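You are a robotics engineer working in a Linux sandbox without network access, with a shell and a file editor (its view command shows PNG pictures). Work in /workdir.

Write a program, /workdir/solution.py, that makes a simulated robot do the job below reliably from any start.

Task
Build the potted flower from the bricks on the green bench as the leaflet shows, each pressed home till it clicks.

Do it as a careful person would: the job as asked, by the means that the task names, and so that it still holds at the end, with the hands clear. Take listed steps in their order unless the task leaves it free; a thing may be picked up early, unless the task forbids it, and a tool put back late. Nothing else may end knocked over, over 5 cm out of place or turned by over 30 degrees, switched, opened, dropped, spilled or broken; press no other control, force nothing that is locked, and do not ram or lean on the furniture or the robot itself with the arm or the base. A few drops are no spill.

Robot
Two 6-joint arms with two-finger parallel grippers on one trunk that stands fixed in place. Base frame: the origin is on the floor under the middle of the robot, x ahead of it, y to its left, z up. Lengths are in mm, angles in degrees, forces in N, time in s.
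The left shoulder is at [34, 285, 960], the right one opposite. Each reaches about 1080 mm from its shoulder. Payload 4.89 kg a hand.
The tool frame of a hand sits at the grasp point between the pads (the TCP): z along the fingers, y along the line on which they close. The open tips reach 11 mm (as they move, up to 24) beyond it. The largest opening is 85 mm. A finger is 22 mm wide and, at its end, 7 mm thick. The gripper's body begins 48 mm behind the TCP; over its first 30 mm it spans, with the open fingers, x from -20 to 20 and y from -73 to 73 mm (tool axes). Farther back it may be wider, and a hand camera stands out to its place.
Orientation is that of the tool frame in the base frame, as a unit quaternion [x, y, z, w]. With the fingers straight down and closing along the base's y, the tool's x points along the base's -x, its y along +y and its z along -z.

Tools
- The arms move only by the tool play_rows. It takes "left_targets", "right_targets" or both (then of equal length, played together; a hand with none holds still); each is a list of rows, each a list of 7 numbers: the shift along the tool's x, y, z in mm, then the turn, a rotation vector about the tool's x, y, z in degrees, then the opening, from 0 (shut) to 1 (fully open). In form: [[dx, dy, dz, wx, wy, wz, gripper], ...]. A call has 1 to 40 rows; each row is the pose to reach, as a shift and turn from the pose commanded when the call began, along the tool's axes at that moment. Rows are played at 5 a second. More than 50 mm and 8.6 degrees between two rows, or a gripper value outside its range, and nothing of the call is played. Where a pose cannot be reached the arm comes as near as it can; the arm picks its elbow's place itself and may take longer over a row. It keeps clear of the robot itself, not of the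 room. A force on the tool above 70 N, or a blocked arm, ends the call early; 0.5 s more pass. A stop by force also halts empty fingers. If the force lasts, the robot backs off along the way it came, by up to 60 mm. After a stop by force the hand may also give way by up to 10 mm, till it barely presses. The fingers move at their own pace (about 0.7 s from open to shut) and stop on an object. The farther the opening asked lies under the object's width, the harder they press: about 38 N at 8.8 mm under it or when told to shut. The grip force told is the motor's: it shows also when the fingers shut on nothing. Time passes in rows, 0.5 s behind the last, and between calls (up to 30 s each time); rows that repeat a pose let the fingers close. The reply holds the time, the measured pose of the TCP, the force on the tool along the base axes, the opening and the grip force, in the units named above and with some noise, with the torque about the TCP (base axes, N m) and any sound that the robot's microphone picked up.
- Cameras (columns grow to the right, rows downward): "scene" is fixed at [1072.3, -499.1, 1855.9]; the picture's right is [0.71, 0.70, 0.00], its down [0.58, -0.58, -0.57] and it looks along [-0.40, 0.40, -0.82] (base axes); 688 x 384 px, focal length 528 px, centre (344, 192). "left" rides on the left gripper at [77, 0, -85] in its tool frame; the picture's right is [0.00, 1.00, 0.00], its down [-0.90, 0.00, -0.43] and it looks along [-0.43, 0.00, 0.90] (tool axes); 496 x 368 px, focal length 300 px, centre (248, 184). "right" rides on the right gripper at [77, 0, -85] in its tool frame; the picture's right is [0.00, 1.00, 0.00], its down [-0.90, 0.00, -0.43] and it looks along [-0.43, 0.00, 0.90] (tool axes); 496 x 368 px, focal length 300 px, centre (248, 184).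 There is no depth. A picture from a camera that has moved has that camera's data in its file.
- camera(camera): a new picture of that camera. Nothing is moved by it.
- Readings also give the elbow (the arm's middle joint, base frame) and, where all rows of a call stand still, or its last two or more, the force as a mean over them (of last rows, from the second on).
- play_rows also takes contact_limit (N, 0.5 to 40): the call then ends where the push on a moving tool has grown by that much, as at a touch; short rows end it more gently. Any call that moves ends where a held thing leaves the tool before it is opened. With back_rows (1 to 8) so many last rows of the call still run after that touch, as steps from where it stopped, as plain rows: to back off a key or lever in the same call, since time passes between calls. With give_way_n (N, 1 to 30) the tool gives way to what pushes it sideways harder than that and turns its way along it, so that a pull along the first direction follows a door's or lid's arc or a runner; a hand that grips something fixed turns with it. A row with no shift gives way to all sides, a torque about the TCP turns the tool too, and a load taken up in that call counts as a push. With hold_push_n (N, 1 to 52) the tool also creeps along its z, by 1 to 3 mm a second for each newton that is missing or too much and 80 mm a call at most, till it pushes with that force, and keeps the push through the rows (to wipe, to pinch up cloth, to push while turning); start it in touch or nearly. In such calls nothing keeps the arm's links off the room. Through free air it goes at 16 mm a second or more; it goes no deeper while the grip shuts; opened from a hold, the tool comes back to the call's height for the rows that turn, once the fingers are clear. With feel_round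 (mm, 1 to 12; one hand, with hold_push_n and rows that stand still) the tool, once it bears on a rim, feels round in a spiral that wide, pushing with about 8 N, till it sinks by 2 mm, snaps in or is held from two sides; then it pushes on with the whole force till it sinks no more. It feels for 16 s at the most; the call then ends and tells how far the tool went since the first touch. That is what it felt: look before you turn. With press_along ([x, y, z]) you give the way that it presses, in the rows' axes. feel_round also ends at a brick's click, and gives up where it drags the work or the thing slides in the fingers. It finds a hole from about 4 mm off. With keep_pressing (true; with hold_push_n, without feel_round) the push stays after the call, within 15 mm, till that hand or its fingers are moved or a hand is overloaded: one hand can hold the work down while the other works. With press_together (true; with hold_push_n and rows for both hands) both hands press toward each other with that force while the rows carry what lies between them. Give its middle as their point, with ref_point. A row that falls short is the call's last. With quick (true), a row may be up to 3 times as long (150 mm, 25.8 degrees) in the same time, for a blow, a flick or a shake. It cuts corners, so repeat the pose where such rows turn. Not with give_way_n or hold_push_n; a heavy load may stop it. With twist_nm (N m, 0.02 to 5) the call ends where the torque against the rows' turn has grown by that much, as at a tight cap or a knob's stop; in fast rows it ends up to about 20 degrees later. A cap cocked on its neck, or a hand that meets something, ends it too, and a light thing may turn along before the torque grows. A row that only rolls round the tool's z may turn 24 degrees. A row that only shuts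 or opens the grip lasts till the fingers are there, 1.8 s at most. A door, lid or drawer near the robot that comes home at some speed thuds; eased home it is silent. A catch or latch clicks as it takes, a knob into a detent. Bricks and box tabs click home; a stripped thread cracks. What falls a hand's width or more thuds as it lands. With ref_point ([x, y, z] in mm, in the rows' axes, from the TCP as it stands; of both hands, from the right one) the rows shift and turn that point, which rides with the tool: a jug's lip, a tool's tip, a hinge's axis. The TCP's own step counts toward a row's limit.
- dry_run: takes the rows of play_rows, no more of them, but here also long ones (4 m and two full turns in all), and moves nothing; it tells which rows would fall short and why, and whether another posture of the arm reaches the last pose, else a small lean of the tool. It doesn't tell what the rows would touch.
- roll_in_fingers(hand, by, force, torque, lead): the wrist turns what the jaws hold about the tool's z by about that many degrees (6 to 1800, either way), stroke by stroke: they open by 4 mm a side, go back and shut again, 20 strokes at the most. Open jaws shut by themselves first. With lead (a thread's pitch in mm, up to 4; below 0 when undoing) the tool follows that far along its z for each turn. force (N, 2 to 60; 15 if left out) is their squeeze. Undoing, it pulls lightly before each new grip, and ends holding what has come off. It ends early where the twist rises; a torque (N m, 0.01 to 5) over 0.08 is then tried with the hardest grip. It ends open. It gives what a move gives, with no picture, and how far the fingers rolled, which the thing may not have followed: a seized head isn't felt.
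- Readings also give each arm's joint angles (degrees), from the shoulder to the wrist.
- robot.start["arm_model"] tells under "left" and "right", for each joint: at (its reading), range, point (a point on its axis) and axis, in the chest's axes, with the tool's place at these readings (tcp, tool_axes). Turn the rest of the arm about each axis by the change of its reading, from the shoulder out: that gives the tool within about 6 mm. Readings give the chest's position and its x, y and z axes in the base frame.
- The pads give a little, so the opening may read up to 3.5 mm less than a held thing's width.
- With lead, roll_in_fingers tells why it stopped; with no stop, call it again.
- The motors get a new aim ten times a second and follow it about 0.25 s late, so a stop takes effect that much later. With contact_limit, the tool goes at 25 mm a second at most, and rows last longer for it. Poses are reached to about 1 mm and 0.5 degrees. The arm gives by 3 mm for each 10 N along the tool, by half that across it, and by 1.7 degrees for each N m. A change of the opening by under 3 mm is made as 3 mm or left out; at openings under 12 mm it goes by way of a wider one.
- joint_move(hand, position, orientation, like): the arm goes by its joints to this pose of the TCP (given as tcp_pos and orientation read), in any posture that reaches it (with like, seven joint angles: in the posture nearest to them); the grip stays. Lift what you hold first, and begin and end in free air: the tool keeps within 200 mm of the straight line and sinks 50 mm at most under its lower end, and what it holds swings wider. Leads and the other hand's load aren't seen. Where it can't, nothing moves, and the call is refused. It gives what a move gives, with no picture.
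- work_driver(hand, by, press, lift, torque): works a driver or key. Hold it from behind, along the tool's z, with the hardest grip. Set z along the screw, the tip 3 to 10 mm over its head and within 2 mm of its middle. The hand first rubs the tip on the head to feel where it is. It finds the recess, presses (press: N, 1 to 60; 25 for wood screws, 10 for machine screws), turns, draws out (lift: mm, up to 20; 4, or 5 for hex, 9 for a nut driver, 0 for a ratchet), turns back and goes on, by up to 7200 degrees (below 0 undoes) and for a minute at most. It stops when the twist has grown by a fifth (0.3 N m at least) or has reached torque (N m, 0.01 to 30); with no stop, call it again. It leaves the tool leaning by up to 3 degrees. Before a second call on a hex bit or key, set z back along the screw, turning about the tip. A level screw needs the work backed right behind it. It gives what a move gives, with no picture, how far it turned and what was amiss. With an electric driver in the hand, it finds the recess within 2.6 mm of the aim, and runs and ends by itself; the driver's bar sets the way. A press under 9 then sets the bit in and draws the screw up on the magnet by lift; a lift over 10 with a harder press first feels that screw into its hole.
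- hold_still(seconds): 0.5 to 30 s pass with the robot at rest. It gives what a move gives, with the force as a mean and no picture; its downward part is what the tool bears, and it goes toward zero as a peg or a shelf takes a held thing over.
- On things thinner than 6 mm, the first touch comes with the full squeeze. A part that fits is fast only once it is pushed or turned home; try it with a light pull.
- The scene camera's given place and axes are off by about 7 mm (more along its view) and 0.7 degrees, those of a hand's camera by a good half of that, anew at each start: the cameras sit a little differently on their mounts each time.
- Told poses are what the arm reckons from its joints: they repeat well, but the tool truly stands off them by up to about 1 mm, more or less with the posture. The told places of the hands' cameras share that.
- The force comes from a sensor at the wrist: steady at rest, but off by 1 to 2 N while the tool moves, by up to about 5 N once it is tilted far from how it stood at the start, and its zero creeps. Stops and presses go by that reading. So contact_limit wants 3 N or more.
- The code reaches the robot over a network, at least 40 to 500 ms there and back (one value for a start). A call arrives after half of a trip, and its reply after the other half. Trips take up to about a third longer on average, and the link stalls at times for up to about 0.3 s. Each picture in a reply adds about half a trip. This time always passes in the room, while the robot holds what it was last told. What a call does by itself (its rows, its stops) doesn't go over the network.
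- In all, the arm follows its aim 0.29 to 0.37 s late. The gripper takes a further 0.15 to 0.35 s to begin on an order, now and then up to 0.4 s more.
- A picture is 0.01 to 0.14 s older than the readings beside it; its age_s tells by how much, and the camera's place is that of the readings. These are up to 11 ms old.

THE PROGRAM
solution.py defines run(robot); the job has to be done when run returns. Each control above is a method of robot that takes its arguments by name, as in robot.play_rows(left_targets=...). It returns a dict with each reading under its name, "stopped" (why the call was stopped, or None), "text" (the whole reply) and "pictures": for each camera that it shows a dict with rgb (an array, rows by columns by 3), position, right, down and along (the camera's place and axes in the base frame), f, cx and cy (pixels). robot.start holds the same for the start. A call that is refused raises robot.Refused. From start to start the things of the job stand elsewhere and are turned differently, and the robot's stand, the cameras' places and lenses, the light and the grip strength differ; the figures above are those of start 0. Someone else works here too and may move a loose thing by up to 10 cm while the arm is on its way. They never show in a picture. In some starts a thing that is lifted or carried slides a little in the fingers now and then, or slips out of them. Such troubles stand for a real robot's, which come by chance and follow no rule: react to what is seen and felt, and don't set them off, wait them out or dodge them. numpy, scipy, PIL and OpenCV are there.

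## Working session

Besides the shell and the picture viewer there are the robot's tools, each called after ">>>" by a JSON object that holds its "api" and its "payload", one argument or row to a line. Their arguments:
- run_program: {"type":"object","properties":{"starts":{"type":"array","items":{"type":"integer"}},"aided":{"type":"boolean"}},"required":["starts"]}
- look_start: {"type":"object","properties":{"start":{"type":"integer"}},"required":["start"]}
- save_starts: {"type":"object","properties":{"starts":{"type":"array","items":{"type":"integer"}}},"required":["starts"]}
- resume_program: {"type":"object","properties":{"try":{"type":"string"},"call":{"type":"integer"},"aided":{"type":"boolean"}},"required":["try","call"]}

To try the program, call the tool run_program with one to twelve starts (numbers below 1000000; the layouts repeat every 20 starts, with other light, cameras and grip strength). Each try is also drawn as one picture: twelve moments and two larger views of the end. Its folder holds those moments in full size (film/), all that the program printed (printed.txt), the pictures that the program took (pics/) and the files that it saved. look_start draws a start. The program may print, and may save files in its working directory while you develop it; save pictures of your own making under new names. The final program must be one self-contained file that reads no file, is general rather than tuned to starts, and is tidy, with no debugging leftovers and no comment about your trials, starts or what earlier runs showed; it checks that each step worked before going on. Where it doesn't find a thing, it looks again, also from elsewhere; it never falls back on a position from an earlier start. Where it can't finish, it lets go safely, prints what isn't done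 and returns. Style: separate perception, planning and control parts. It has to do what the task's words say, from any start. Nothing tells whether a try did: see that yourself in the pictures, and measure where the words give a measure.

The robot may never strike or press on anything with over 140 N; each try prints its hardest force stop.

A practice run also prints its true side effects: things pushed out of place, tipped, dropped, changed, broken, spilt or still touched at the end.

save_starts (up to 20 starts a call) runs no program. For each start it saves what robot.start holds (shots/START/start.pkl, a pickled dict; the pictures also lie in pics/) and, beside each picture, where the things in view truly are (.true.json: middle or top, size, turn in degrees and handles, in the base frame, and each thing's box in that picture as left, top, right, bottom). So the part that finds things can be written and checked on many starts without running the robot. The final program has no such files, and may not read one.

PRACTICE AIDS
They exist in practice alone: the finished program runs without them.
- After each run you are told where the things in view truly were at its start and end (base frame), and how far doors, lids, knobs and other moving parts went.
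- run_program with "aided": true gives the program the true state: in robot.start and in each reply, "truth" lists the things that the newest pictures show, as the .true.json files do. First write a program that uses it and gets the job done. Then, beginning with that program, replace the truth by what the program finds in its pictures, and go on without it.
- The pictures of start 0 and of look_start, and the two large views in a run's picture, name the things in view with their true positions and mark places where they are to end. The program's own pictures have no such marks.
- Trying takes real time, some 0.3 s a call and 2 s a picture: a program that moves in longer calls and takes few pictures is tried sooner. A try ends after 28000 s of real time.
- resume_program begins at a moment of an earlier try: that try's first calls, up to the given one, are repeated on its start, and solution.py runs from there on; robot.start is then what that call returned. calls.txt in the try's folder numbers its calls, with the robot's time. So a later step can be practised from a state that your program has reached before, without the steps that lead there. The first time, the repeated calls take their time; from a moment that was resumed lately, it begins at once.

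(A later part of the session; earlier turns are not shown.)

```bash
cd /workdir && cat src/c_plan*
```

```text
# ======================================================================================================
# Planning
# ======================================================================================================

ROW_SHIFT, ROW_TURN = 40.0, 7.5
ROLL_LIMIT, ROLL_SPARE = 173.0, 6.0
AMPLE_GAP, TRAVEL_MARGIN, ARM_MARGIN = 30.0, 8.0, 4.0
HAND_OVER_BENCH, LINKS_OVER_BENCH = 3.0, 45.0
TIP_CLEARANCE, OPENING_SPARE = 0.8, 12.0
LOOK_HEIGHT, LIFT, ABOVE_LEAFLET = 55.0, 30.0, 340.0
BUILDER, EASY_REACH = "right", (420.0, 880.0)
TILT_RANGE, EASY_TRANSFER = (-52.0, 80.0), 6.0
TRANSFER_TILTS = (0, 15, 25, 35, 45, 55, 70, -15, -30, -45, -51)
LANDING_RANKS = [round(1.3 * index + 0.02 * index ** 3) for index in range(40)]
ROUTE_RISES = (0, 15, 30, 50, 75, 105, 140, 180, 230, 290, 350)
PARKING = {"right": tool_pose((280, -560, 1250), -30), "left": tool_pose((317, 727, 1320), 70)}

Arm = namedtuple("Arm", "reached azimuth centres radii")


def arm_azimuth(side, wrists):
    """The heading of the arm's plane with the wrist at these places."""
    way = wrists - ARM_FOOT[side]
    spread = np.maximum(np.hypot(way[:, 0], way[:, 1]), WRIST_ASIDE + 1)
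    return heading(way) - ARM_INWARD[side] * np.degrees(np.arcsin(WRIST_ASIDE / spread))


def arm_links(side, tools, roll_spare=ROLL_SPARE):
    """For a stack of tool poses: whether the arm reaches them, its heading, and balls that cover its links."""
    foot, approach = ARM_FOOT[side], tools[:, :3, 2]
    wrist = tools[:, :3, 3] - WRIST_TO_TCP * approach - foot
    azimuth = np.radians(arm_azimuth(side, wrist + foot))
    out = np.stack([np.cos(azimuth), np.sin(azimuth), 0 * azimuth], 1)
    across = np.stack([-np.sin(azimuth), np.cos(azimuth), 0 * azimuth], 1)
    ahead = np.cross(approach, across)
    ahead /= np.maximum(np.linalg.norm(ahead, axis=1, keepdims=True), 1e-6)
    aside = ARM_INWARD[side] * across
    knuckle = wrist - WRIST_AHEAD * ahead
    forearm_end = knuckle - WRIST_ASIDE * aside
    span = np.linalg.norm(forearm_end, axis=1)
    rise = np.arctan2(forearm_end[:, 2], np.sum(forearm_end * out, 1))
    rise += np.arccos(np.clip((UPPER_ARM ** 2 + span ** 2 - FOREARM ** 2) / (2 * UPPER_ARM * span), -1, 1))
    elbow = UPPER_ARM * (out * np.cos(rise)[:, None] + np.outer(np.sin(rise), (0, 0, 1)))
    roll = np.degrees(np.arctan2(np.sum(tools[:, :3, 1] * ahead, 1), np.sum(tools[:, :3, 1] * across, 1)))
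    reached = ((span < UPPER_ARM + FOREARM - 3) & (span > 150) & (np.abs(roll) < ROLL_LIMIT - roll_spare)
               & (np.abs(np.sum(approach * across, 1)) < 0.93))
    links = ((0.6 * elbow + 138 * aside, elbow + 138 * aside, 56, 4), (elbow, elbow + 160 * aside, 60, 4),
             (elbow, forearm_end, 46, 12), (forearm_end - 35 * aside, knuckle, 48, 6),
             (knuckle - 30 * ahead, wrist, 48, 5),
             (wrist - 25 * approach, wrist + (WRIST_TO_TCP - FLANGE_TO_TCP) * approach, FLANGE_RADIUS, 6))
    centres = [a[:, None] + (b - a)[:, None] * np.linspace(0, 1, count)[:, None] for a, b, _, count in links]
    radii = np.concatenate([np.full(count, float(radius)) for _, _, radius, count in links])
    return Arm(reached, np.degrees(azimuth), np.concatenate(centres, 1) + foot, radii)


def place_balls(tools, balls):
    return balls[:, :3] @ tools[:, :3, :3].transpose(0, 2, 1) + tools[:, None, :3, 3]


def robot_balls(tools):
    """Balls that amply cover the arms and hands, given each side's tool pose."""
    balls, hand = [], np.vstack(hand_balls(FULL_OPENING))
    for side, tool in tools.items():
        arm = arm_links(side, tool[None])
        balls += [np.c_[arm.centres[0], arm.radii], np.c_[carry(tool, hand[:, :3]), hand[:, 3]]]
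    return np.vstack(balls) + (0, 0, 0, 15)


def glide(side, start, goal, shift=ROW_SHIFT, turn=ROW_TURN):
    """Poses on the straight way from start to goal, one for each row, turning the way the wrist allows."""
    ends = np.stack([start, goal])
    azimuths = arm_azimuth(side, ends[:, :3, 3] - WRIST_TO_TCP * ends[:, :3, 2])
    angles = np.array([yaw_and_tilt(start), yaw_and_tilt(goal)])
    angles[:, 0] = azimuths + wrap(angles[:, 0] - azimuths)
    way, swing = goal[:3, 3] - start[:3, 3], angles[1] - angles[0]
    count = max(1, int(np.ceil(max(np.linalg.norm(way) / shift, np.linalg.norm(swing) / turn))))
    while True:
        shares = np.concatenate([[0], (np.arange(count) + 0.5) / count if count > 1 else [], [1]])
        places = start[:3, 3] + np.outer(shares, way)
        sway = arm_azimuth(side, places)
        sway -= sway[0] + shares * (sway[-1] - sway[0])
        yaws, tilts = angles[0, 0] + shares * swing[0] + sway, angles[0, 1] + shares * swing[1]
        if np.hypot(np.diff(yaws), np.diff(tilts)).max() <= turn + 0.3:
            return [*tool_pose(places, yaws, tilts)[1:-1], goal]
        count += 1


def overhead(side, tool, height):
    """Poses at that height over the tool: straight above, drawn toward the arm's foot, turned or swung outward."""
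    if tool[2, 3] > height - 1:
        return [tool]
    above, (yaw, tilt) = np.append(tool[:2, 3], height), yaw_and_tilt(tool)
    inward = (ARM_FOOT[side] - above) * (1, 1, 0)
    outward = ARM_INWARD[side] * np.cross((0, 0, 1), inward)
    return [tool_pose(above + pull * inward + swing * outward, yaw + turn, tilt) for pull, swing, turn
            in ((0, 0, 0), (0.1, 0, 0), (0.25, 0, 0), (0.05, 0, -25), (0.05, 0, 25), (0.05, 0.08, 0))]


def outward_at(side, tool):
    """The level direction from the arm's foot to the tool."""
    way = (tool[:3, 3] - ARM_FOOT[side]) * (1, 1, 0)
    return way / np.linalg.norm(way)


def swung_out(side, start, goal):
    """The pose half way between two, moved away from the arm's foot so that the way bends round it."""
    way = [start, *glide(side, start, goal)]
    middle = way[len(way) // 2]
    return shifted(middle, outward_at(side, middle) * distance(start, goal) / 6)


class Room:
    """What an arm has to keep clear of: its stand, the bench, the leaflet, and all parts or the given ones."""

    def __init__(self, top, side=BUILDER, parts=None):
        self.side, self.bench = side, top.height
        self.boxes = stand_boxes(side) + top.fixtures + [part.box for part in (top.parts() if parts is None else parts)]

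    def gaps(self, tools, opening, held=None, roll_spare=ROLL_SPARE):
        """Per tool pose: the gap left by the fingers and what they hold, and that of the rest of the arm."""
        tools = np.asarray(tools)
        arm = arm_links(self.side, tools, roll_spare)
        fingers, body = hand_balls(round(opening))
        if held is not None:
            fingers = np.vstack([fingers, part_balls(held)])
        centres = np.concatenate([arm.centres, place_balls(tools, body)], 1)
        radii = np.concatenate([arm.radii, body[:, 3]])
        floor = self.bench + np.repeat([LINKS_OVER_BENCH, HAND_OVER_BENCH], [len(arm.radii), len(body)])
        is_possible = arm.reached & (centres[..., 2] - radii > floor).all(1)
        finger_gap = box_gaps(place_balls(tools, fingers), fingers[:, 3], self.boxes, AMPLE_GAP)
        return finger_gap, np.where(is_possible, box_gaps(centres, radii, self.boxes, AMPLE_GAP), -np.inf)

    def gap(self, tools, opening, held=None, roll_spare=ROLL_SPARE):
        return np.minimum(*self.gaps(tools, opening, held, roll_spare))

    def gap_from_above(self, tools, opening, held=None, roll_spare=ROLL_SPARE):
        """Per tool pose: the least gap on the last stretch of the way down to it."""
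        stack = np.concatenate([shifted(np.asarray(tools), (0, 0, height)) for height in (0, 20, LOOK_HEIGHT)])
        fingers, arm = self.gaps(stack, opening, held, roll_spare)
        return np.minimum(fingers, arm - ARM_MARGIN).reshape(3, -1).min(0)

    def route(self, start, goal, opening, held=None):
        """The lowest clear way from start to goal as a list of row poses, or None."""
        ends, known = self.gap([start, goal], opening, held, 0), {}

        def is_clear(*stops):
            for first, second in pairwise(stops):
                leg = first.tobytes() + second.tobytes()
                if leg not in known:
                    known[leg] = self.gap(glide(self.side, first, second, 15.0), opening, held, 0).min()
                if first is not second and known[leg] < min(margin, max(ends.min(), -AMPLE_GAP) - 0.5):
                    return False
            return True

        low, high = sorted([start[2, 3], goal[2, 3]])
        lowest = self.bench + ABOVE_LEAFLET if high > self.bench + 1.4 * ABOVE_LEAFLET else low
        for margin, rise in product((TRAVEL_MARGIN, 1.0) if ends[1] >= 0 else (), ROUTE_RISES):
            ups = islice((up for up in overhead(self.side, start, lowest + rise) if is_clear(start, up)), 2)
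            downs = islice((down for down in overhead(self.side, goal, lowest + rise) if is_clear(down, goal)), 2)
            for up, down in product(ups, downs):
                for stops in ((up, down), (up, swung_out(self.side, up, down), down)):
                    if is_clear(*stops):
                        legs = [leg for leg in pairwise((start, *stops, goal)) if leg[0] is not leg[1]]
                        return [tool for leg in legs for tool in glide(self.side, *leg)]
        return None


def facing_yaw(side, spots):
    """The tool's yaw that has the camera on the near side and the wrist in the middle of its range."""
    return heading(np.asarray(spots) - ARM_FOOT[side])


def effort(start, tools):
    """A rough measure of how long the way to each pose takes."""
    return np.linalg.norm(tools[:, :3, 3] - start[:3, 3], axis=1) / 2500 + (1 - tools[:, :3, 0] @ start[:3, 0]) / 8


def vantages(top, start, visited, lowest):
    """Poses of the builder's hand over the bench, best first by how much of interest its camera would newly see."""
    places = top.cells[::5, ::5][(grown(top.bare, 5) | cells_near(np.array([550, -50]), 250))[::5, ::5]]
    places = np.vstack([places + (0, 0, max(height, lowest)) for height in (190, 280)])
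    tools = np.vstack([tool_pose(places, facing_yaw(BUILDER, places) + yaw) for yaw in (-90, -30, 30, 90, 160)])
    tools = tools[arm_links(BUILDER, tools).reached]
    for earlier in visited:
        far = np.linalg.norm(tools[:, :3, 3] - earlier[:3, 3], axis=1) > 120
        tools = tools[far | (tools[:, :3, 0] @ earlier[:3, 0] < 0.7)]
    interest = top.interest.ravel()
    chosen = np.argsort(-interest)[:1500]
    points = np.float32(top.cells.reshape(-1, 3)[chosen])
    gains = np.concatenate([well_seen(np.float32(batch @ CAMERA_MOUNT), points) @ interest[chosen]
                            for batch in np.array_split(tools, 10)])
    return tools[np.argsort(-gains / (1 + effort(start, tools)))[:200]]


def close_ups(spot, start, eyes):
    """Poses of the builder's hand that show a spot from near by, best first: from another side than the eyes."""
    sight = carry(CAMERA_MOUNT, np.outer((190, 260, 340), (0, -0.17, 1)))
    yaws, tilts, depths = (grid.ravel() for grid in np.meshgrid(np.arange(0, 360, 20), (-25, 0, 20, 45), range(3)))
    tools = tool_pose((0, 0, 0), yaws, tilts)
    tools[:, :3, 3] = spot - np.einsum("nij,nj->ni", tools[:, :3, :3], sight[depths])
    lines = (tools @ CAMERA_MOUNT)[:, :3, 3] - spot
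    lines /= np.linalg.norm(lines, axis=1, keepdims=True)
    sameness = np.max([lines @ (eye - spot) / np.linalg.norm(eye - spot) for eye in eyes] + [0 * tilts + 0.55], 0)
    return tools[np.argsort(effort(start, tools) + 0.15 * depths + np.abs(tilts) / 300 + 2 * sameness)]


def calibration_poses(top):
    """Close views of the base plate that differ in turn, height, offset and tilt."""
    middle = top.base[:3, 3]
    for yaw, ahead, aside, height, tilt in ((-100, 40, 25, 100, 0), (-45, 0, 0, 65, 0), (-20, 75, -55, 160, 0),
                                            (0, 15, 0, 90, 20), (45, 20, 0, 70, 0), (90, 50, -20, 95, 0),
                                            (145, 10, 0, 75, 0)):
        frame = level_pose(*middle, facing_yaw(BUILDER, middle) + yaw)
        yield tool_pose(carry(frame, (ahead, aside, height)), heading(frame[:3, 0]), tilt)


Style = namedtuple("Style", "tilt skew slide lift", defaults=(0, 0, 0, 0))
Grasp = namedtuple("Grasp", "side part style tool width breadth opening")


def grips(part, bench, style=Style()):
    """Tool poses that have the part between the fingers by two opposite walls, with its width and its breadth there.

    The tool may tilt about the closing line, stand askew to the walls, slide along them and hold them higher up.
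    """
    corners = corners_of(part.box)
    floor = bench + TIP_CLEARANCE + FINGER_WIDTH / 2 * abs(np.sin(np.radians(style.tilt)))
    low, high = corners[:, 2].min(), corners[:, 2].max()
    tip_height = max(floor, (low + high) / 2 - 5.2, high - 28) + style.lift
    for line, width, length in zip(part.pose[:3, :2].T, part.kind.size[:2], part.kind.size[1::-1]):
        if abs(line[2]) < 0.5 and width < FULL_OPENING - 12 and abs(style.slide) < length / 2 - 10:
            for side in (line, -line):
                tool = tool_pose((0, 0, 0), heading(side) - 90 + style.skew, style.tilt)
                tip = part.middle + 3 * tool[:3, 2] + style.slide * np.cross(side, (0, 0, 1))
                tool[:3, 3] = (*tip[:2], tip_height) - tip_reach(width) * tool[:3, 2]
                yield tool, width, np.ptp(corners @ tool[:3, 1])


def grasps(room, part, styles):
    """The grasps in these styles that the arm can make, each with the gap that it leaves."""
    spare = OPENING_SPARE if room.side == BUILDER else 2 * OPENING_SPARE
    found = [Grasp(room.side, part, style, tool, width, breadth, min(FULL_OPENING, 2 * np.ceil((breadth + spare) / 2)))
             for style in styles for tool, width, breadth in grips(part, room.bench, style)]
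    options = []
    for opening in {grasp.opening for grasp in found}:
        group = [grasp for grasp in found if grasp.opening == opening and grasp.breadth < opening - 6]
        if group:
            options += zip(group, room.gap_from_above([grasp.tool for grasp in group], opening))
    return [(grasp, gap) for grasp, gap in options if gap > 0.5]


def regrasp(top, grasp):
    """The same grasp on the part as the newest picture shows it, or None if it is no longer about there."""
    for part in top.fresh:
        if part.kind == grasp.part.kind and part.pose[:3, 2] @ grasp.part.pose[:3, 2] > 0.95:
            room = Room(top, grasp.side, top.parts(part))
            for tool, width, breadth in grips(part, top.height, grasp.style):
                if (width == grasp.width and distance(tool, grasp.tool) < 12 and turn_between(tool, grasp.tool) < 12
                        and room.gap_from_above([tool], grasp.opening, None, 0)[0] > -0.5):
                    return grasp._replace(part=part, tool=tool, breadth=breadth)
    return None


def as_held(grasp):
    """The part in the tool frame, once the closing fingers have turned it square to their pads."""
    part = moved([grasp.part], inverse(grasp.tool))[0]
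    return squared(part, max((*part.pose[:3, :2].T, *-part.pose[:3, :2].T), key=itemgetter(1)), (0, 1, 0))


def discredit(grasp, failed):
    """A cost for being like one of the grasps that have failed."""
    return 4 * sum(distance(grasp.tool, tool) < 15 and turn_between(grasp.tool, tool) < 8 for tool in failed)


def seatings(top, number, held, width):
    """The turns of a held part in its slot at which the fingers and the arm stay clear, with tool pose and gap."""
    slot, room = SLOTS[number], Room(top, BUILDER, top.parts(built=number))
    turns = [level_pose(0, 0, 0, angle) for angle in range(0, 360, slot.kind.symmetry)]
    tools = top.base @ slot.place @ np.array(turns) @ inverse(held.pose)
    fingers, _ = room.gaps(tools, width + 1)
    _, arm = room.gaps(np.vstack([tools, shifted(tools, (0, 0, LOOK_HEIGHT))]), width + OPENING_SPARE)
    return [(turn, tool, gap) for turn, tool, finger_gap, gap in zip(turns, tools, fingers, arm.reshape(2, -1).min(0))
            if finger_gap > -0.5 and gap > ARM_MARGIN]


def is_held_square(held):
    """Whether the part sits so in the fingers that a push along them goes straight through its middle."""
    return -held.pose[2, 2] > np.cos(np.radians(4)) and abs(held.middle[0]) < 6


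def neighbour_clearance(top):
    """A small level shift away from a part of the same layer that is already in place."""
    slot, before = SLOTS[top.built], SLOTS[top.built - 1]
    away = top.base[:3, :3] @ slot.place[:3, 3] * (1, 1, 0)
    return 1.5 * away / np.linalg.norm(away) if before.step == slot.step else np.zeros(3)


def push_range(number):
    """The least and the most force for a slot's part; one that juts out and levers on the stem gets no least."""
    firm = min(30, 8 + 3 * len(studs_under(number)))
    return 0 if SLOTS[number].kind == SHORT_PETAL else firm, firm


def lies_in_slot(top, part):
    """Whether a loose part sits over the studs of the next slot, so that it only has to be pressed."""
    slot = SLOTS[top.built]
    offset = inverse(top.base @ slot.place) @ part.pose
    return (part.kind == slot.kind and np.hypot(*offset[:2, 3]) < 2 and abs(offset[2, 3] - 2) < 4.5
            and offset[2, 2] > 0.99 and abs(wrap(heading(offset[:3, 0]), slot.kind.symmetry)) < 4)


def is_on_plant(top, part):
    """Whether a part lies on the plant or hangs close over it."""
    return is_over(part, top.plant, 30)


def prying_poses(top, side, tool, held, width):
    """Poses that lean a stuck part over its edge, in the direction in which the base plate gives most hold."""
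    underside, options = corners_of(moved([held], tool)[0].box)[::2], []
    lean = np.degrees(np.arctan(50 / max(underside[:, 2].min() - top.height, 75)))
    for angle in range(0, 360, 20):
        way, axis = level_pose(0, 0, 0, angle)[:3, :2].T
        pivot = underside[(underside @ way).argmax()]
        tools = [pose(pivot, share * lean * axis) @ pose(-pivot) @ tool for share in np.linspace(0, 1, 25)]
        if Room(top, side).gaps(tools, width, None, 0)[1].min() > 0:
            options.append((((corners_of(top.plant[0].box) - pivot) @ way).max(), tools))
    return max(options, key=itemgetter(0), default=(0, [tool]))[1]


def pressing_poses(top, number, start):
    """Poses of the shut fingertips on a slot's part: over the middle of what bears it, then over its ends.

    Above the stem a push on an end would lever the bloom off, so there the middle is pressed twice.
    """
    slot, studs = SLOTS[number], studs_under(number)
    frame = top.base @ slot.place @ pose((*studs.mean(0), slot.kind.top + tip_reach(0)))
    tools = tool_pose(frame[:3, 3], heading(frame[:3, 0]) + np.arange(0, 360, 90))
    gaps = Room(top).gaps(tools, 0)[1]
    tool = min(zip(tools, gaps), key=lambda way: awkwardness(*way) + turn_between(start, way[0]) / 100)[0]
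    is_pot = all(other.kind != STEM for other in SLOTS[:number + 1])
    return [shifted(tool, frame[:3, 0] * x) for x in ((0, -PITCH, PITCH) if is_pot else (0, 0))]


def awkwardness(tool, gap):
    """Small where the wrist is near the middle of its range and the arm has room."""
    return abs(wrap(yaw_and_tilt(tool)[0] - facing_yaw(BUILDER, tool[:3, 3]))) / 60 + max(0, 25 - gap) / 5


def direct_grasps(top, part, number, others):
    """The grasps from straight above that let the builder set the part in a slot, as (cost, grasp)."""
    if part.stands_on(top.height):
        for grasp, gap in grasps(Room(top, BUILDER, others), part, [Style()]):
            ways = seatings(top, number, as_held(grasp), grasp.width)
            if ways:
                yield (min(awkwardness(*way[1:]) for way in ways) + awkwardness(grasp.tool, AMPLE_GAP)
                       + max(0, 6 - gap) + (grasp.width > 40), grasp)


def is_handy(top, part, without):
    """Whether the builder can take the part from straight above, even when the plant has grown up to its slot."""
    numbers = [number for number in range(top.built, len(SLOTS)) if SLOTS[number].kind == part.kind]
    return all(any(direct_grasps(top, part, number, top.parts(without, number))) for number in numbers[-1:])


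def orient_base(top):
    """Of the two ways that the leaves can point on the square base plate, picks the one with more room to work."""
    def cost(base):
        top.base, total = base, 0.0
        for number, slot in enumerate(SLOTS):
            total += min((awkwardness(tool, gap) for grip, width, _ in grips(Part(slot.kind, np.eye(4)), 0.0)
                          for _, tool, gap in seatings(top, number, Part(slot.kind, inverse(grip)), width)),
                         default=100)
        return total

    top.base = min(turned(top.base, (0, 90)), key=cost)


def free_spots(top, radius, near, without=None):
    """Places on the bench, well in from its edge; the best first: near by and with free bench for that radius."""
    bench = top.bare
    for part in top.loose + top.plant[:1]:
        bench |= cells_near(part.middle, part.kind.size[0] / 2 + 2 * CELL)
    bench = closed(np.pad(bench, 5), 5)[5:-5, 5:-5] & ~top.cluttered
    inland = cv2.distanceTransform(np.uint8(np.pad(bench, 1)), cv2.DIST_L2, 5)[1:-1, 1:-1] * CELL
    spots = top.cells[inland > radius + CELL]
    clearance = box_gaps(spots[:, None] + (0, 0, 5), 0.0, Room(top, BUILDER, top.parts(without)).boxes, radius)
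    cost = np.linalg.norm(spots - near, axis=1) + 12 * (radius - clearance)
    return spots[[index for index in np.argsort(cost) if clearance[index] > radius / 2]]


def fingertip_height(tool, opening):
    """The height of the fingers' lowest corner."""
    return tool[2, 3] + tip_reach(opening) * tool[2, 2] - FINGER_WIDTH / 2 * abs(tool[2, 0])


def landing(held, width, spot, yaw, tilt):
    """The tool pose that sets a held part down on the spot, as low as part and fingers allow."""
    tool = tool_pose((0, 0, 0), yaw, tilt)
    part = moved([held], tool)[0]
    return shifted(tool, spot - (*part.middle[:2], min(part.lowest, fingertip_height(tool, width))))


def landings(top, side, held, width, start, tilt, without=None):
    """Tool poses that set a held part down on free bench in the builder's easy reach, those near the start first."""
    room, roll = Room(top, side, top.parts(without)), wrap(yaw_and_tilt(start)[0] - facing_yaw(side, start[:3, 3]))
    spots = free_spots(top, np.hypot(*held.kind.size[:2]) / 2 + 18, start[:3, 3], without)
    reach = np.linalg.norm((spots - ARM_FOOT[BUILDER])[:, :2], axis=1)
    spots = spots[(np.linalg.norm(spots - top.base[:3, 3], axis=1) > 150)
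                  & (reach > EASY_REACH[0]) & (reach < EASY_REACH[1])]
    rolls = sorted((roll, *range(-150, 151, 30)), key=lambda other: abs(other - roll))
    for spot in spots[[rank for rank in LANDING_RANKS if rank < len(spots)]]:
        tools = np.array([landing(held, width, spot, facing_yaw(side, spot) + yaw, tilt) for yaw in rolls])
        yield from tools[room.gap_from_above(tools, width + OPENING_SPARE, held) > 6][:5:2]


def righting_tilts(held):
    """Tilts of the tool at which to set a held part down, each with how far from upright it then still is.

    A plate that is let go at a slant falls onto its underside.
    """
    level = np.degrees(np.arctan2(held.pose[0, 2], -held.pose[2, 2]))
    for rest in (0, 90, 180) if held.kind.height == BRICK else (0, 30, 58, 68, 180):
        tilts = [tilt for tilt in wrap(level + np.array([-rest, rest])) if TILT_RANGE[0] < tilt < TILT_RANGE[1]]
        yield from ((tilt, rest) for tilt in dict.fromkeys(np.round(tilts, 3)))


Transfer = namedtuple("Transfer", "cost grasp landing")


def transfer_styles(stands):
    return [Style(*style) for style in product(TRANSFER_TILTS, (0, -12, 12, -24, 24) if stands else (0, -20, 20),
                                               (0, -16, 16, -32, 32), (0,) if stands else (0, 2, 5))]


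def lean_of(part):
    return np.degrees(np.arccos(np.clip(part.pose[2, 2], -1, 1)))


def clears_bench(grasp, tilt):
    """Whether the hand and the wrist stay off the bench when the part is set down at that tilt."""
    tool, body = landing(as_held(grasp), grasp.width, np.zeros(3), 0, tilt), hand_balls(round(grasp.opening))[1]
    return (carry(tool, (0, 0, -FLANGE_TO_TCP))[2] - FLANGE_RADIUS > LINKS_OVER_BENCH
            and (carry(tool, body[:, :3])[:, 2] - body[:, 3]).min() > HAND_OVER_BENCH)


def transfer_options(top, part, others, failed):
    """Grasps of either arm, as (cost, grasp, the tilt at which to set the part down again); the cheapest first."""
    styles, lean, groups = transfer_styles(part.stands_on(top.height)), lean_of(part), defaultdict(list)
    is_raised = part.lowest > top.height + 2
    for side in ARM_FOOT:
        for grasp, gap in grasps(Room(top, side, others), part, styles):
            for tilt, rest in righting_tilts(as_held(grasp)):
                if (rest < lean + 10 or is_raised) and clears_bench(grasp, tilt):
                    cost = grasp_cost(grasp, gap) + abs(tilt) / 30 + rest / 20 + discredit(grasp, failed)
                    groups[side, rest].append((cost + 8 * (rest > max(0, lean - 45) and not is_raised), grasp, tilt))
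    return sorted((way for ways in groups.values() for way in nsmallest(6, ways, itemgetter(0))), key=itemgetter(0))


def grasp_cost(grasp, gap):
    tilt, skew, slide, lift = np.abs(grasp.style)
    slant = abs(grasp.tool[:3, 1] @ grasp.part.pose[:3, 2])
    return (tilt / 30 + skew / 6 + slide / 8 + lift / 2 + max(0, 10 - gap) / 2 + 5 * slant
            + 4 * (grasp.side != BUILDER))


def lands_well(top, part, without):
    """Whether the builder can take a part that is set down so or, if it stays on its side or back, turn it on."""
    part = put_down(part, top.height)
    if part.upright:
        return is_handy(top, part, without)
    if lean_of(part) < 75:
        return True
    styles = [style for style in transfer_styles(False) if not style.skew and not style.lift]
    ways = grasps(Room(top, BUILDER, top.parts(without)), part, styles)
    return any(rest < lean_of(part) - 45 and clears_bench(grasp, tilt) for grasp, gap in ways
               if gap > 10 for tilt, rest in righting_tilts(as_held(grasp)))


def plan_transfer(top, part, starts, failed):
    """A grasp and a landing pose that bring a part within the builder's reach or nearer to upright, or None."""
    for cost, grasp, tilt in transfer_options(top, part, top.parts(part), failed):
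        room, held = Room(top, grasp.side, top.parts(part)), as_held(grasp)
        if room.route(starts[grasp.side], shifted(grasp.tool, (0, 0, LOOK_HEIGHT)), FULL_OPENING):
            tools = landings(top, grasp.side, held, grasp.width, grasp.tool, tilt, part)
            for tool in islice((tool for tool in tools if lands_well(top, moved([held], tool)[0], part)), 4):
                if room.route(shifted(grasp.tool, (0, 0, LIFT)), shifted(tool, (0, 0, LIFT)), grasp.width, held):
                    return Transfer(cost, grasp, tool)
    return None


def make_way(top, part, cost, failed):
    """The loose parts that bar a grasp on this one at much less than that cost; their places are to stay free."""
    def gap(parts):
        return Room(top, grasp.side, parts).gap_from_above([grasp.tool], grasp.opening)[0]

    for least, grasp, _ in transfer_options(top, part, top.plant, failed)[:1]:
        if least < cost - 3:
            blockers = [other for other in top.loose if other is not part and gap([other]) < min(6, gap([]))]
            hand = carry(grasp.tool, [(0, 0, 0), (0, 0, -100), CAMERA_MOUNT[:3, 3]])
            for spot in [*hand, *(other.middle for other in blockers)]:
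                top.cluttered |= cells_near(spot, 60)
            return blockers
    return []


def best_transfer(top, parts, starts, failed):
    """The easiest transfer of one of these parts or, if none is easy, of a part that is in their way; or None."""
    def cheapest(choice):
        return min(filter(None, (plan_transfer(top, part, starts, failed) for part in choice)),
                   key=itemgetter(0), default=Transfer(np.inf, None, None))

    plan = cheapest(parts)
    if plan.cost > EASY_TRANSFER:
        blockers = [other for part in parts for other in make_way(top, part, plan.cost, failed)]
        plan = min(plan, cheapest(blockers), key=itemgetter(0))
    return plan if plan.grasp else None
```

```bash
cd /workdir && cat src/d_control.py src/e_job.py | head -330
```

```text
# ======================================================================================================
# Control
# ======================================================================================================

TOUCH, PRYING_PUSH = 5.0, 6.0
PUSHES, SPLAY = (8, 14, 21, 30), 0.04
HOME_WITHIN, MOST_SLIDE = 1.8, 5.0


class Hand:
    """One arm. Every move is reckoned from the measured pose, so errors do not add up."""

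    def __init__(self, robot, side):
        self.robot, self.side = robot, side
        self.reading = robot.start
        self.asked_opening = FULL_OPENING
        self.camera_fix = None
        self.click_heights, self.has_heard_pop = [], False

    @property
    def pose(self):
        tool = pose(self.reading[f"{self.side}_tcp_pos"])
        tool[:3, :3] = Rotation.from_quat(self.reading[f"{self.side}_orientation"]).as_matrix()
        return tool

    @property
    def height(self):
        return self.pose[2, 3]

    @property
    def opening(self):
        return self.reading[f"{self.side}_width"]

    def note(self, reply):
        self.reading, heard = reply, str(reply.get("heard", ""))
        self.has_heard_pop |= "pop" in heard
        if "click" in heard:
            self.click_heights.append(self.height)
        return reply

    def view(self):
        return View(self.robot.camera(camera=self.side)["pictures"][self.side], self.camera_fix, self.opening)

    def as_seen_in(self, view, tool):
        """The pose to ask for so that the tool stands as planned against the things in a view just taken."""
        return self.pose @ inverse(view.tool) @ tool

    def play(self, tools, opening=None, **options):
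        """Plays one row for each pose; tells why the call was stopped, or None."""
        if opening is not None:
            self.asked_opening = float(np.clip(opening, 0, FULL_OPENING))
        steps = inverse(self.pose) @ np.array(tools)
        turns = Rotation.from_matrix(steps[:, :3, :3]).as_rotvec(degrees=True)
        rows = np.c_[steps[:, :3, 3], turns, np.full(len(steps), self.asked_opening / FULL_OPENING)].round(4)
        try:
            return self.note(self.robot.play_rows(**{f"{self.side}_targets": rows.tolist()}, **options))["stopped"]
        except self.robot.Refused as refusal:
            raise Trouble(f"a move was refused ({refusal})") from refusal

    def follow(self, tools, opening=None, within=3.0):
        """Goes through free air and comes to rest at the last pose."""
        goal, tools = tools[-1], list(tools)
        for _ in range(2):
            while tools:
                start = self.pose
                count = next((i for i, tool in enumerate(tools) if i == 38 or turn_between(start, tool) > 160),
                             len(tools))
                leg, tools = tools[:count], tools[count:]
                stopped = self.play(leg + [leg[-1]] * 2, opening)
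                if stopped:
                    raise Trouble(f"the {self.side} arm was {stopped.split(';')[0]}")
                if distance(self.pose, leg[-1]) > 8 or turn_between(self.pose, leg[-1]) > 4:
                    raise Trouble(f"the {self.side} arm fell short of its goal")
            if distance(self.pose, goal) <= within and turn_between(self.pose, goal) < 1:
                return
            tools = glide(self.side, self.pose, goal)

    def move(self, goal, opening=None, within=3.0):
        self.follow(glide(self.side, self.pose, goal, 25.0), opening, within)

    def rise(self, height):
        self.move(shifted(self.pose, (0, 0, height)))

    def feel(self, goal, limit=TOUCH):
        """Goes slowly toward the goal; tells whether a touch ended the move."""
        return bool(self.play(glide(self.side, self.pose, goal, 3.0), contact_limit=limit))

    def set_fingers(self, opening):
        self.play([self.pose] * 3, opening)

    def push(self, force, before):
        """Changes the push. The arm splays outward under it, so the aim is drawn in by as much."""
        inward = -SPLAY * (force - before) * outward_at(self.side, self.pose)
        self.play([shifted(self.pose, inward)] * 6, hold_push_n=force)

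    def pry(self, tools):
        """Leans through these poses under a light push, then lifts a little and comes back upright."""
        self.play(tools, hold_push_n=PRYING_PUSH, press_along=(-self.pose[2, :3]).tolist())
        count = 1 + min(range(len(tools)), key=lambda index: turn_between(tools[index], self.pose))
        lift = (0, 0, max(0.0, self.height - tools[count - 1][2, 3]) + STUD_HEIGHT + 6)
        self.play([shifted(tool, lift) for tool in [tools[count - 1], *tools[:count][::-3], tools[0], tools[0]]])

    def has_clicked_at(self, height):
        """Other things in the room click too, so only a click at the depth of the seat counts."""
        return any(heard_at < height + HOME_WITHIN for heard_at in self.click_heights)

    def press_home(self, seat_height, least, most):
        """Pushes harder step by step till it has clicked, and eases off; False if the part slid in the fingers."""
        for before, force in pairwise((0, *PUSHES)):
            self.push(force, before)
            has_slid = self.height < seat_height - MOST_SLIDE
            if has_slid or force >= most or force >= least and self.has_clicked_at(seat_height):
                break
        self.push(1, force)
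        return not has_slid

    def rest(self, seconds):
        self.note(self.robot.hold_still(seconds=seconds))


# ======================================================================================================
# The job
# ======================================================================================================

HOVER, TEST_LIFTS, MOST_PROUD = STUD_HEIGHT + 1.6, (7.0, 13.0), 2.5
WELL_AIMED, ON_BEVELS, MOST_HOPS = 0.5, STUD_HEIGHT - 1.1, 4
NUDGES = [(0, 0), (0, 0), (0.9, 0), (-0.9, 0), (0, 0.9), (0, -0.9), (1.8, 0), (-1.8, 0)]
SHARP_ENOUGH = 1.4
MOST_LOOKS, MOST_TROUBLES, MOST_ROUNDS = 12, 14, 40
CLICKED, SLID, NEITHER = range(3)


class Job:
    def __init__(self, robot):
        self.robot = robot
        self.top = Worktop()
        self.hands = {side: Hand(robot, side) for side in ARM_FOOT}
        self.hand = self.hands[BUILDER]
        self.held, self.held_is_seen = None, False
        self.held_width, self.held_opening = 0.0, 0.0
        self.early_pictures = []
        self.failed_grasps = []
        self.search_is_due, self.may_press = False, False

    # Moving and looking

    @property
    def room(self):
        return Room(self.top, self.hand.side)

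    def route(self, goal, opening=None):
        return self.room.route(self.hand.pose, goal, max(self.hand.opening, opening or 0), self.held)

    def travel(self, goal, opening=None):
        way = self.route(goal, opening)
        if way is None:
            raise Trouble("there is no clear way to the next place")
        self.hand.follow(way, opening)

    def switch_to(self, side):
        if side != self.hand.side:
            self.travel(PARKING[self.hand.side])
            self.hand = self.hands[side]

    def look(self):
        view, in_hand = self.hand.view(), []
        if self.held:
            found = held_pose(view, self.held)
            self.held_is_seen = found is not None
            self.held = Part(self.held.kind, found) if self.held_is_seen else self.held
            in_hand = moved([self.held], view.tool)
        self.top.take_in(view, in_hand)
        if self.early_pictures is not None:
            self.early_pictures.append((view.picture, view.opening))
        return view

    def look_from(self, tools):
        """Looks from the first of these poses that the builder can go to with room to spare; None if there is none."""
        self.switch_to(BUILDER)
        opening = None if self.held else FULL_OPENING
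        for tool in tools[self.room.gap(tools, FULL_OPENING, self.held) > 15][:15]:
            way = self.route(tool, opening)
            if way:
                self.hand.follow(way, opening)
                return self.look()
        return None

    def overview(self):
        arms = robot_balls({side: hand.pose for side, hand in self.hands.items()})
        return View(self.robot.camera(camera="scene")["pictures"]["scene"]).blind_to(arms)

    def examine(self, clue):
        """Looks closely, and from several sides if need be, at something that may be a missing part."""
        top, spot, eyes, outlines = self.top, clue.spot, [], []
        while len(eyes) < 4 and len(outlines) < 3:
            view = self.look_from(close_ups(spot, self.hand.pose, eyes))
            if view is None or clue.colour not in [kind.colour for kind in top.missing()]:
                return
            eyes.append(view.camera[:3, 3])
            outline = top.outline_near(view, clue.colour, spot)
            if outline:
                outlines.append(outline)
                spot = meeting_point(outlines, top.spot_behind(view, outline.middle))
            if not top.is_over_bench(spot) or not outlines and (len(eyes) > 1 or spot[2] < top.height + 15):
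                return
        if len(outlines) > 1:
            top.add_stray(outlines, clue.colour, spot)

    def search(self, is_found, lowest=0.0, clues_after=MOST_LOOKS):
        """Looks from one place after another till the test holds; tells whether it came to hold."""
        top, visited, examined = self.top, [], []
        for count in range(MOST_LOOKS):
            if is_found():
                return True
            wanted = [kind.colour for kind in top.missing()]
            clues = [clue for clue in top.clues if clue.colour in wanted and not any(
                clue.colour == old.colour and np.linalg.norm(clue.spot - old.spot) < 40 for old in examined)]
            if clues and count >= clues_after:
                examined.append(clues[-1])
                top.clues = [clue for clue in top.clues if clue is not clues[-1]]
                self.examine(clues[-1])
                continue
            if len(visited) in (4, 8) and not self.held:
                top.take_overview(self.overview())
                if self.route(PARKING[BUILDER]):
                    self.travel(PARKING[BUILDER])
                    top.take_overview(self.overview())
            view = self.look_from(vantages(top, self.hand.pose, visited, lowest))
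            if view is None:
                break
            visited.append(view.tool)
        return is_found()

    # Getting ready

    def prepare(self):
        top, overviews = self.top, [self.overview()]
        for hand in self.hands.values():
            hand.rise(max(0.0, top.height + ABOVE_LEAFLET + 90 - hand.height))
            hand.follow(glide(hand.side, hand.pose, PARKING[hand.side]), FULL_OPENING)
        overviews.append(self.overview())
        for view in overviews:
            top.note_bench(view)
        if not self.search(lambda: self.place_leaflet(overviews, 0.5 if len(self.early_pictures) < 4 else 0.25),
                           ABOVE_LEAFLET):
            print("The leaflet is nowhere in sight.")
        for view in overviews:
            top.take_overview(view)
        if not any(self.attempt(self.calibrate_camera) for _ in range(4)):
            raise Trouble("the base plate could not be seen well enough")
        top.loose, top.clues, top.looked[:] = [], [], 0
        for view in self.early_views():
            top.take_in(view)
        self.attempt(lambda: self.search(lambda: not top.missing(), clues_after=3))
        if self.place_leaflet(overviews, 0.25):
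            if max(leaflet_share(view, top.leaflet) for view in self.early_views()) > 0.15:
                top.leaflet_margin = np.array([20.0, 7.0, 10.0])
        self.early_pictures = None
        orient_base(top)

    def early_views(self):
        return (View(picture, self.hand.camera_fix, opening) for picture, opening in self.early_pictures)

    def place_leaflet(self, overviews, least_share):
        leaflet, share = find_leaflet([*overviews, *self.early_views()], self.top.height)
        if share > least_share:
            self.top.leaflet = leaflet
        return share > least_share

    def calibrate_camera(self):
        """Feels the bench's height, and learns from close views of the base plate how the camera sits."""
        top, hand, views = self.top, self.hand, []
        if self.search(lambda: top.base is not None):
            for tool in calibration_poses(top):
                if self.route(tool, FULL_OPENING):
                    self.travel(tool, FULL_OPENING)
                    views.append(self.look())
            self.feel_bench()
            hand.camera_fix = calibrate(views, top.base)
        if hand.camera_fix is None:
            top.base, top.looked[:] = None, 0
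            raise Trouble("the base plate does not show clearly")

    def feel_bench(self):
        """Touches one free spot after another till the two lowest agree on the bench's height."""
        top, hand, tried, heights = self.top, self.hand, [], []
        for spot in free_spots(top, 50, top.base[:3, 3])[:300]:
            tool = tool_pose(spot + (0, 0, tip_reach(0)), facing_yaw(BUILDER, spot))
            above = shifted(tool, (0, 0, LOOK_HEIGHT))
            if (len(tried) < 5 and all(np.linalg.norm(spot - other) > 60 for other in tried)
                    and self.room.gap_from_above([tool], 0)[0] > 15 and self.route(above)):
                tried.append(spot)
                self.travel(above, 0)
                if hand.feel(shifted(tool, (0, 0, -LIFT))):
                    heights = sorted([*heights, hand.height - tip_reach(hand.opening)])[:2]
                hand.move(above)
                print("   bench", spot, np.round(heights, 1))  # DEBUG
                if len(heights) == 2 and np.ptp(heights) < 2:
                    top.set_height(np.mean(heights))
                    return
        raise Trouble("the bench's height could not be felt")

    # Taking parts and setting them down

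    def pick(self, planned):
        """Takes a part, after a last look at it from close by."""
        self.switch_to(planned.side)
        top, hand, kind = self.top, self.hand, planned.part.kind
        self.failed_grasps.append(planned.tool)
        self.travel(shifted(planned.tool, (0, 0, LOOK_HEIGHT)), planned.opening)
        view = self.look()
        grasp = regrasp(top, planned)
        if grasp is None:
            top.doubt(planned.part)
            raise Trouble(f"the {kind} is not as it was")
        top.loose.remove(grasp.part)
        top.add_clue(kind.colour, grasp.part.middle)
        self.lower_fingers(grasp, hand.as_seen_in(view, grasp.tool))
        hand.set_fingers(0)
        if not grasp.width - 4 < hand.opening < grasp.breadth + 3:
            hand.set_fingers(grasp.opening)
            raise Trouble(f"the fingers did not close on the {kind}")
        self.held, self.held_width, self.held_opening = as_held(grasp), max(grasp.width, hand.opening), hand.opening
        if is_on_plant(top, grasp.part) and not self.comes_off_plant():
            self.let_go()
            self.may_press = True
            raise Trouble(f"the {kind} sticks to the plant")
        self.failed_grasps.pop()
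```

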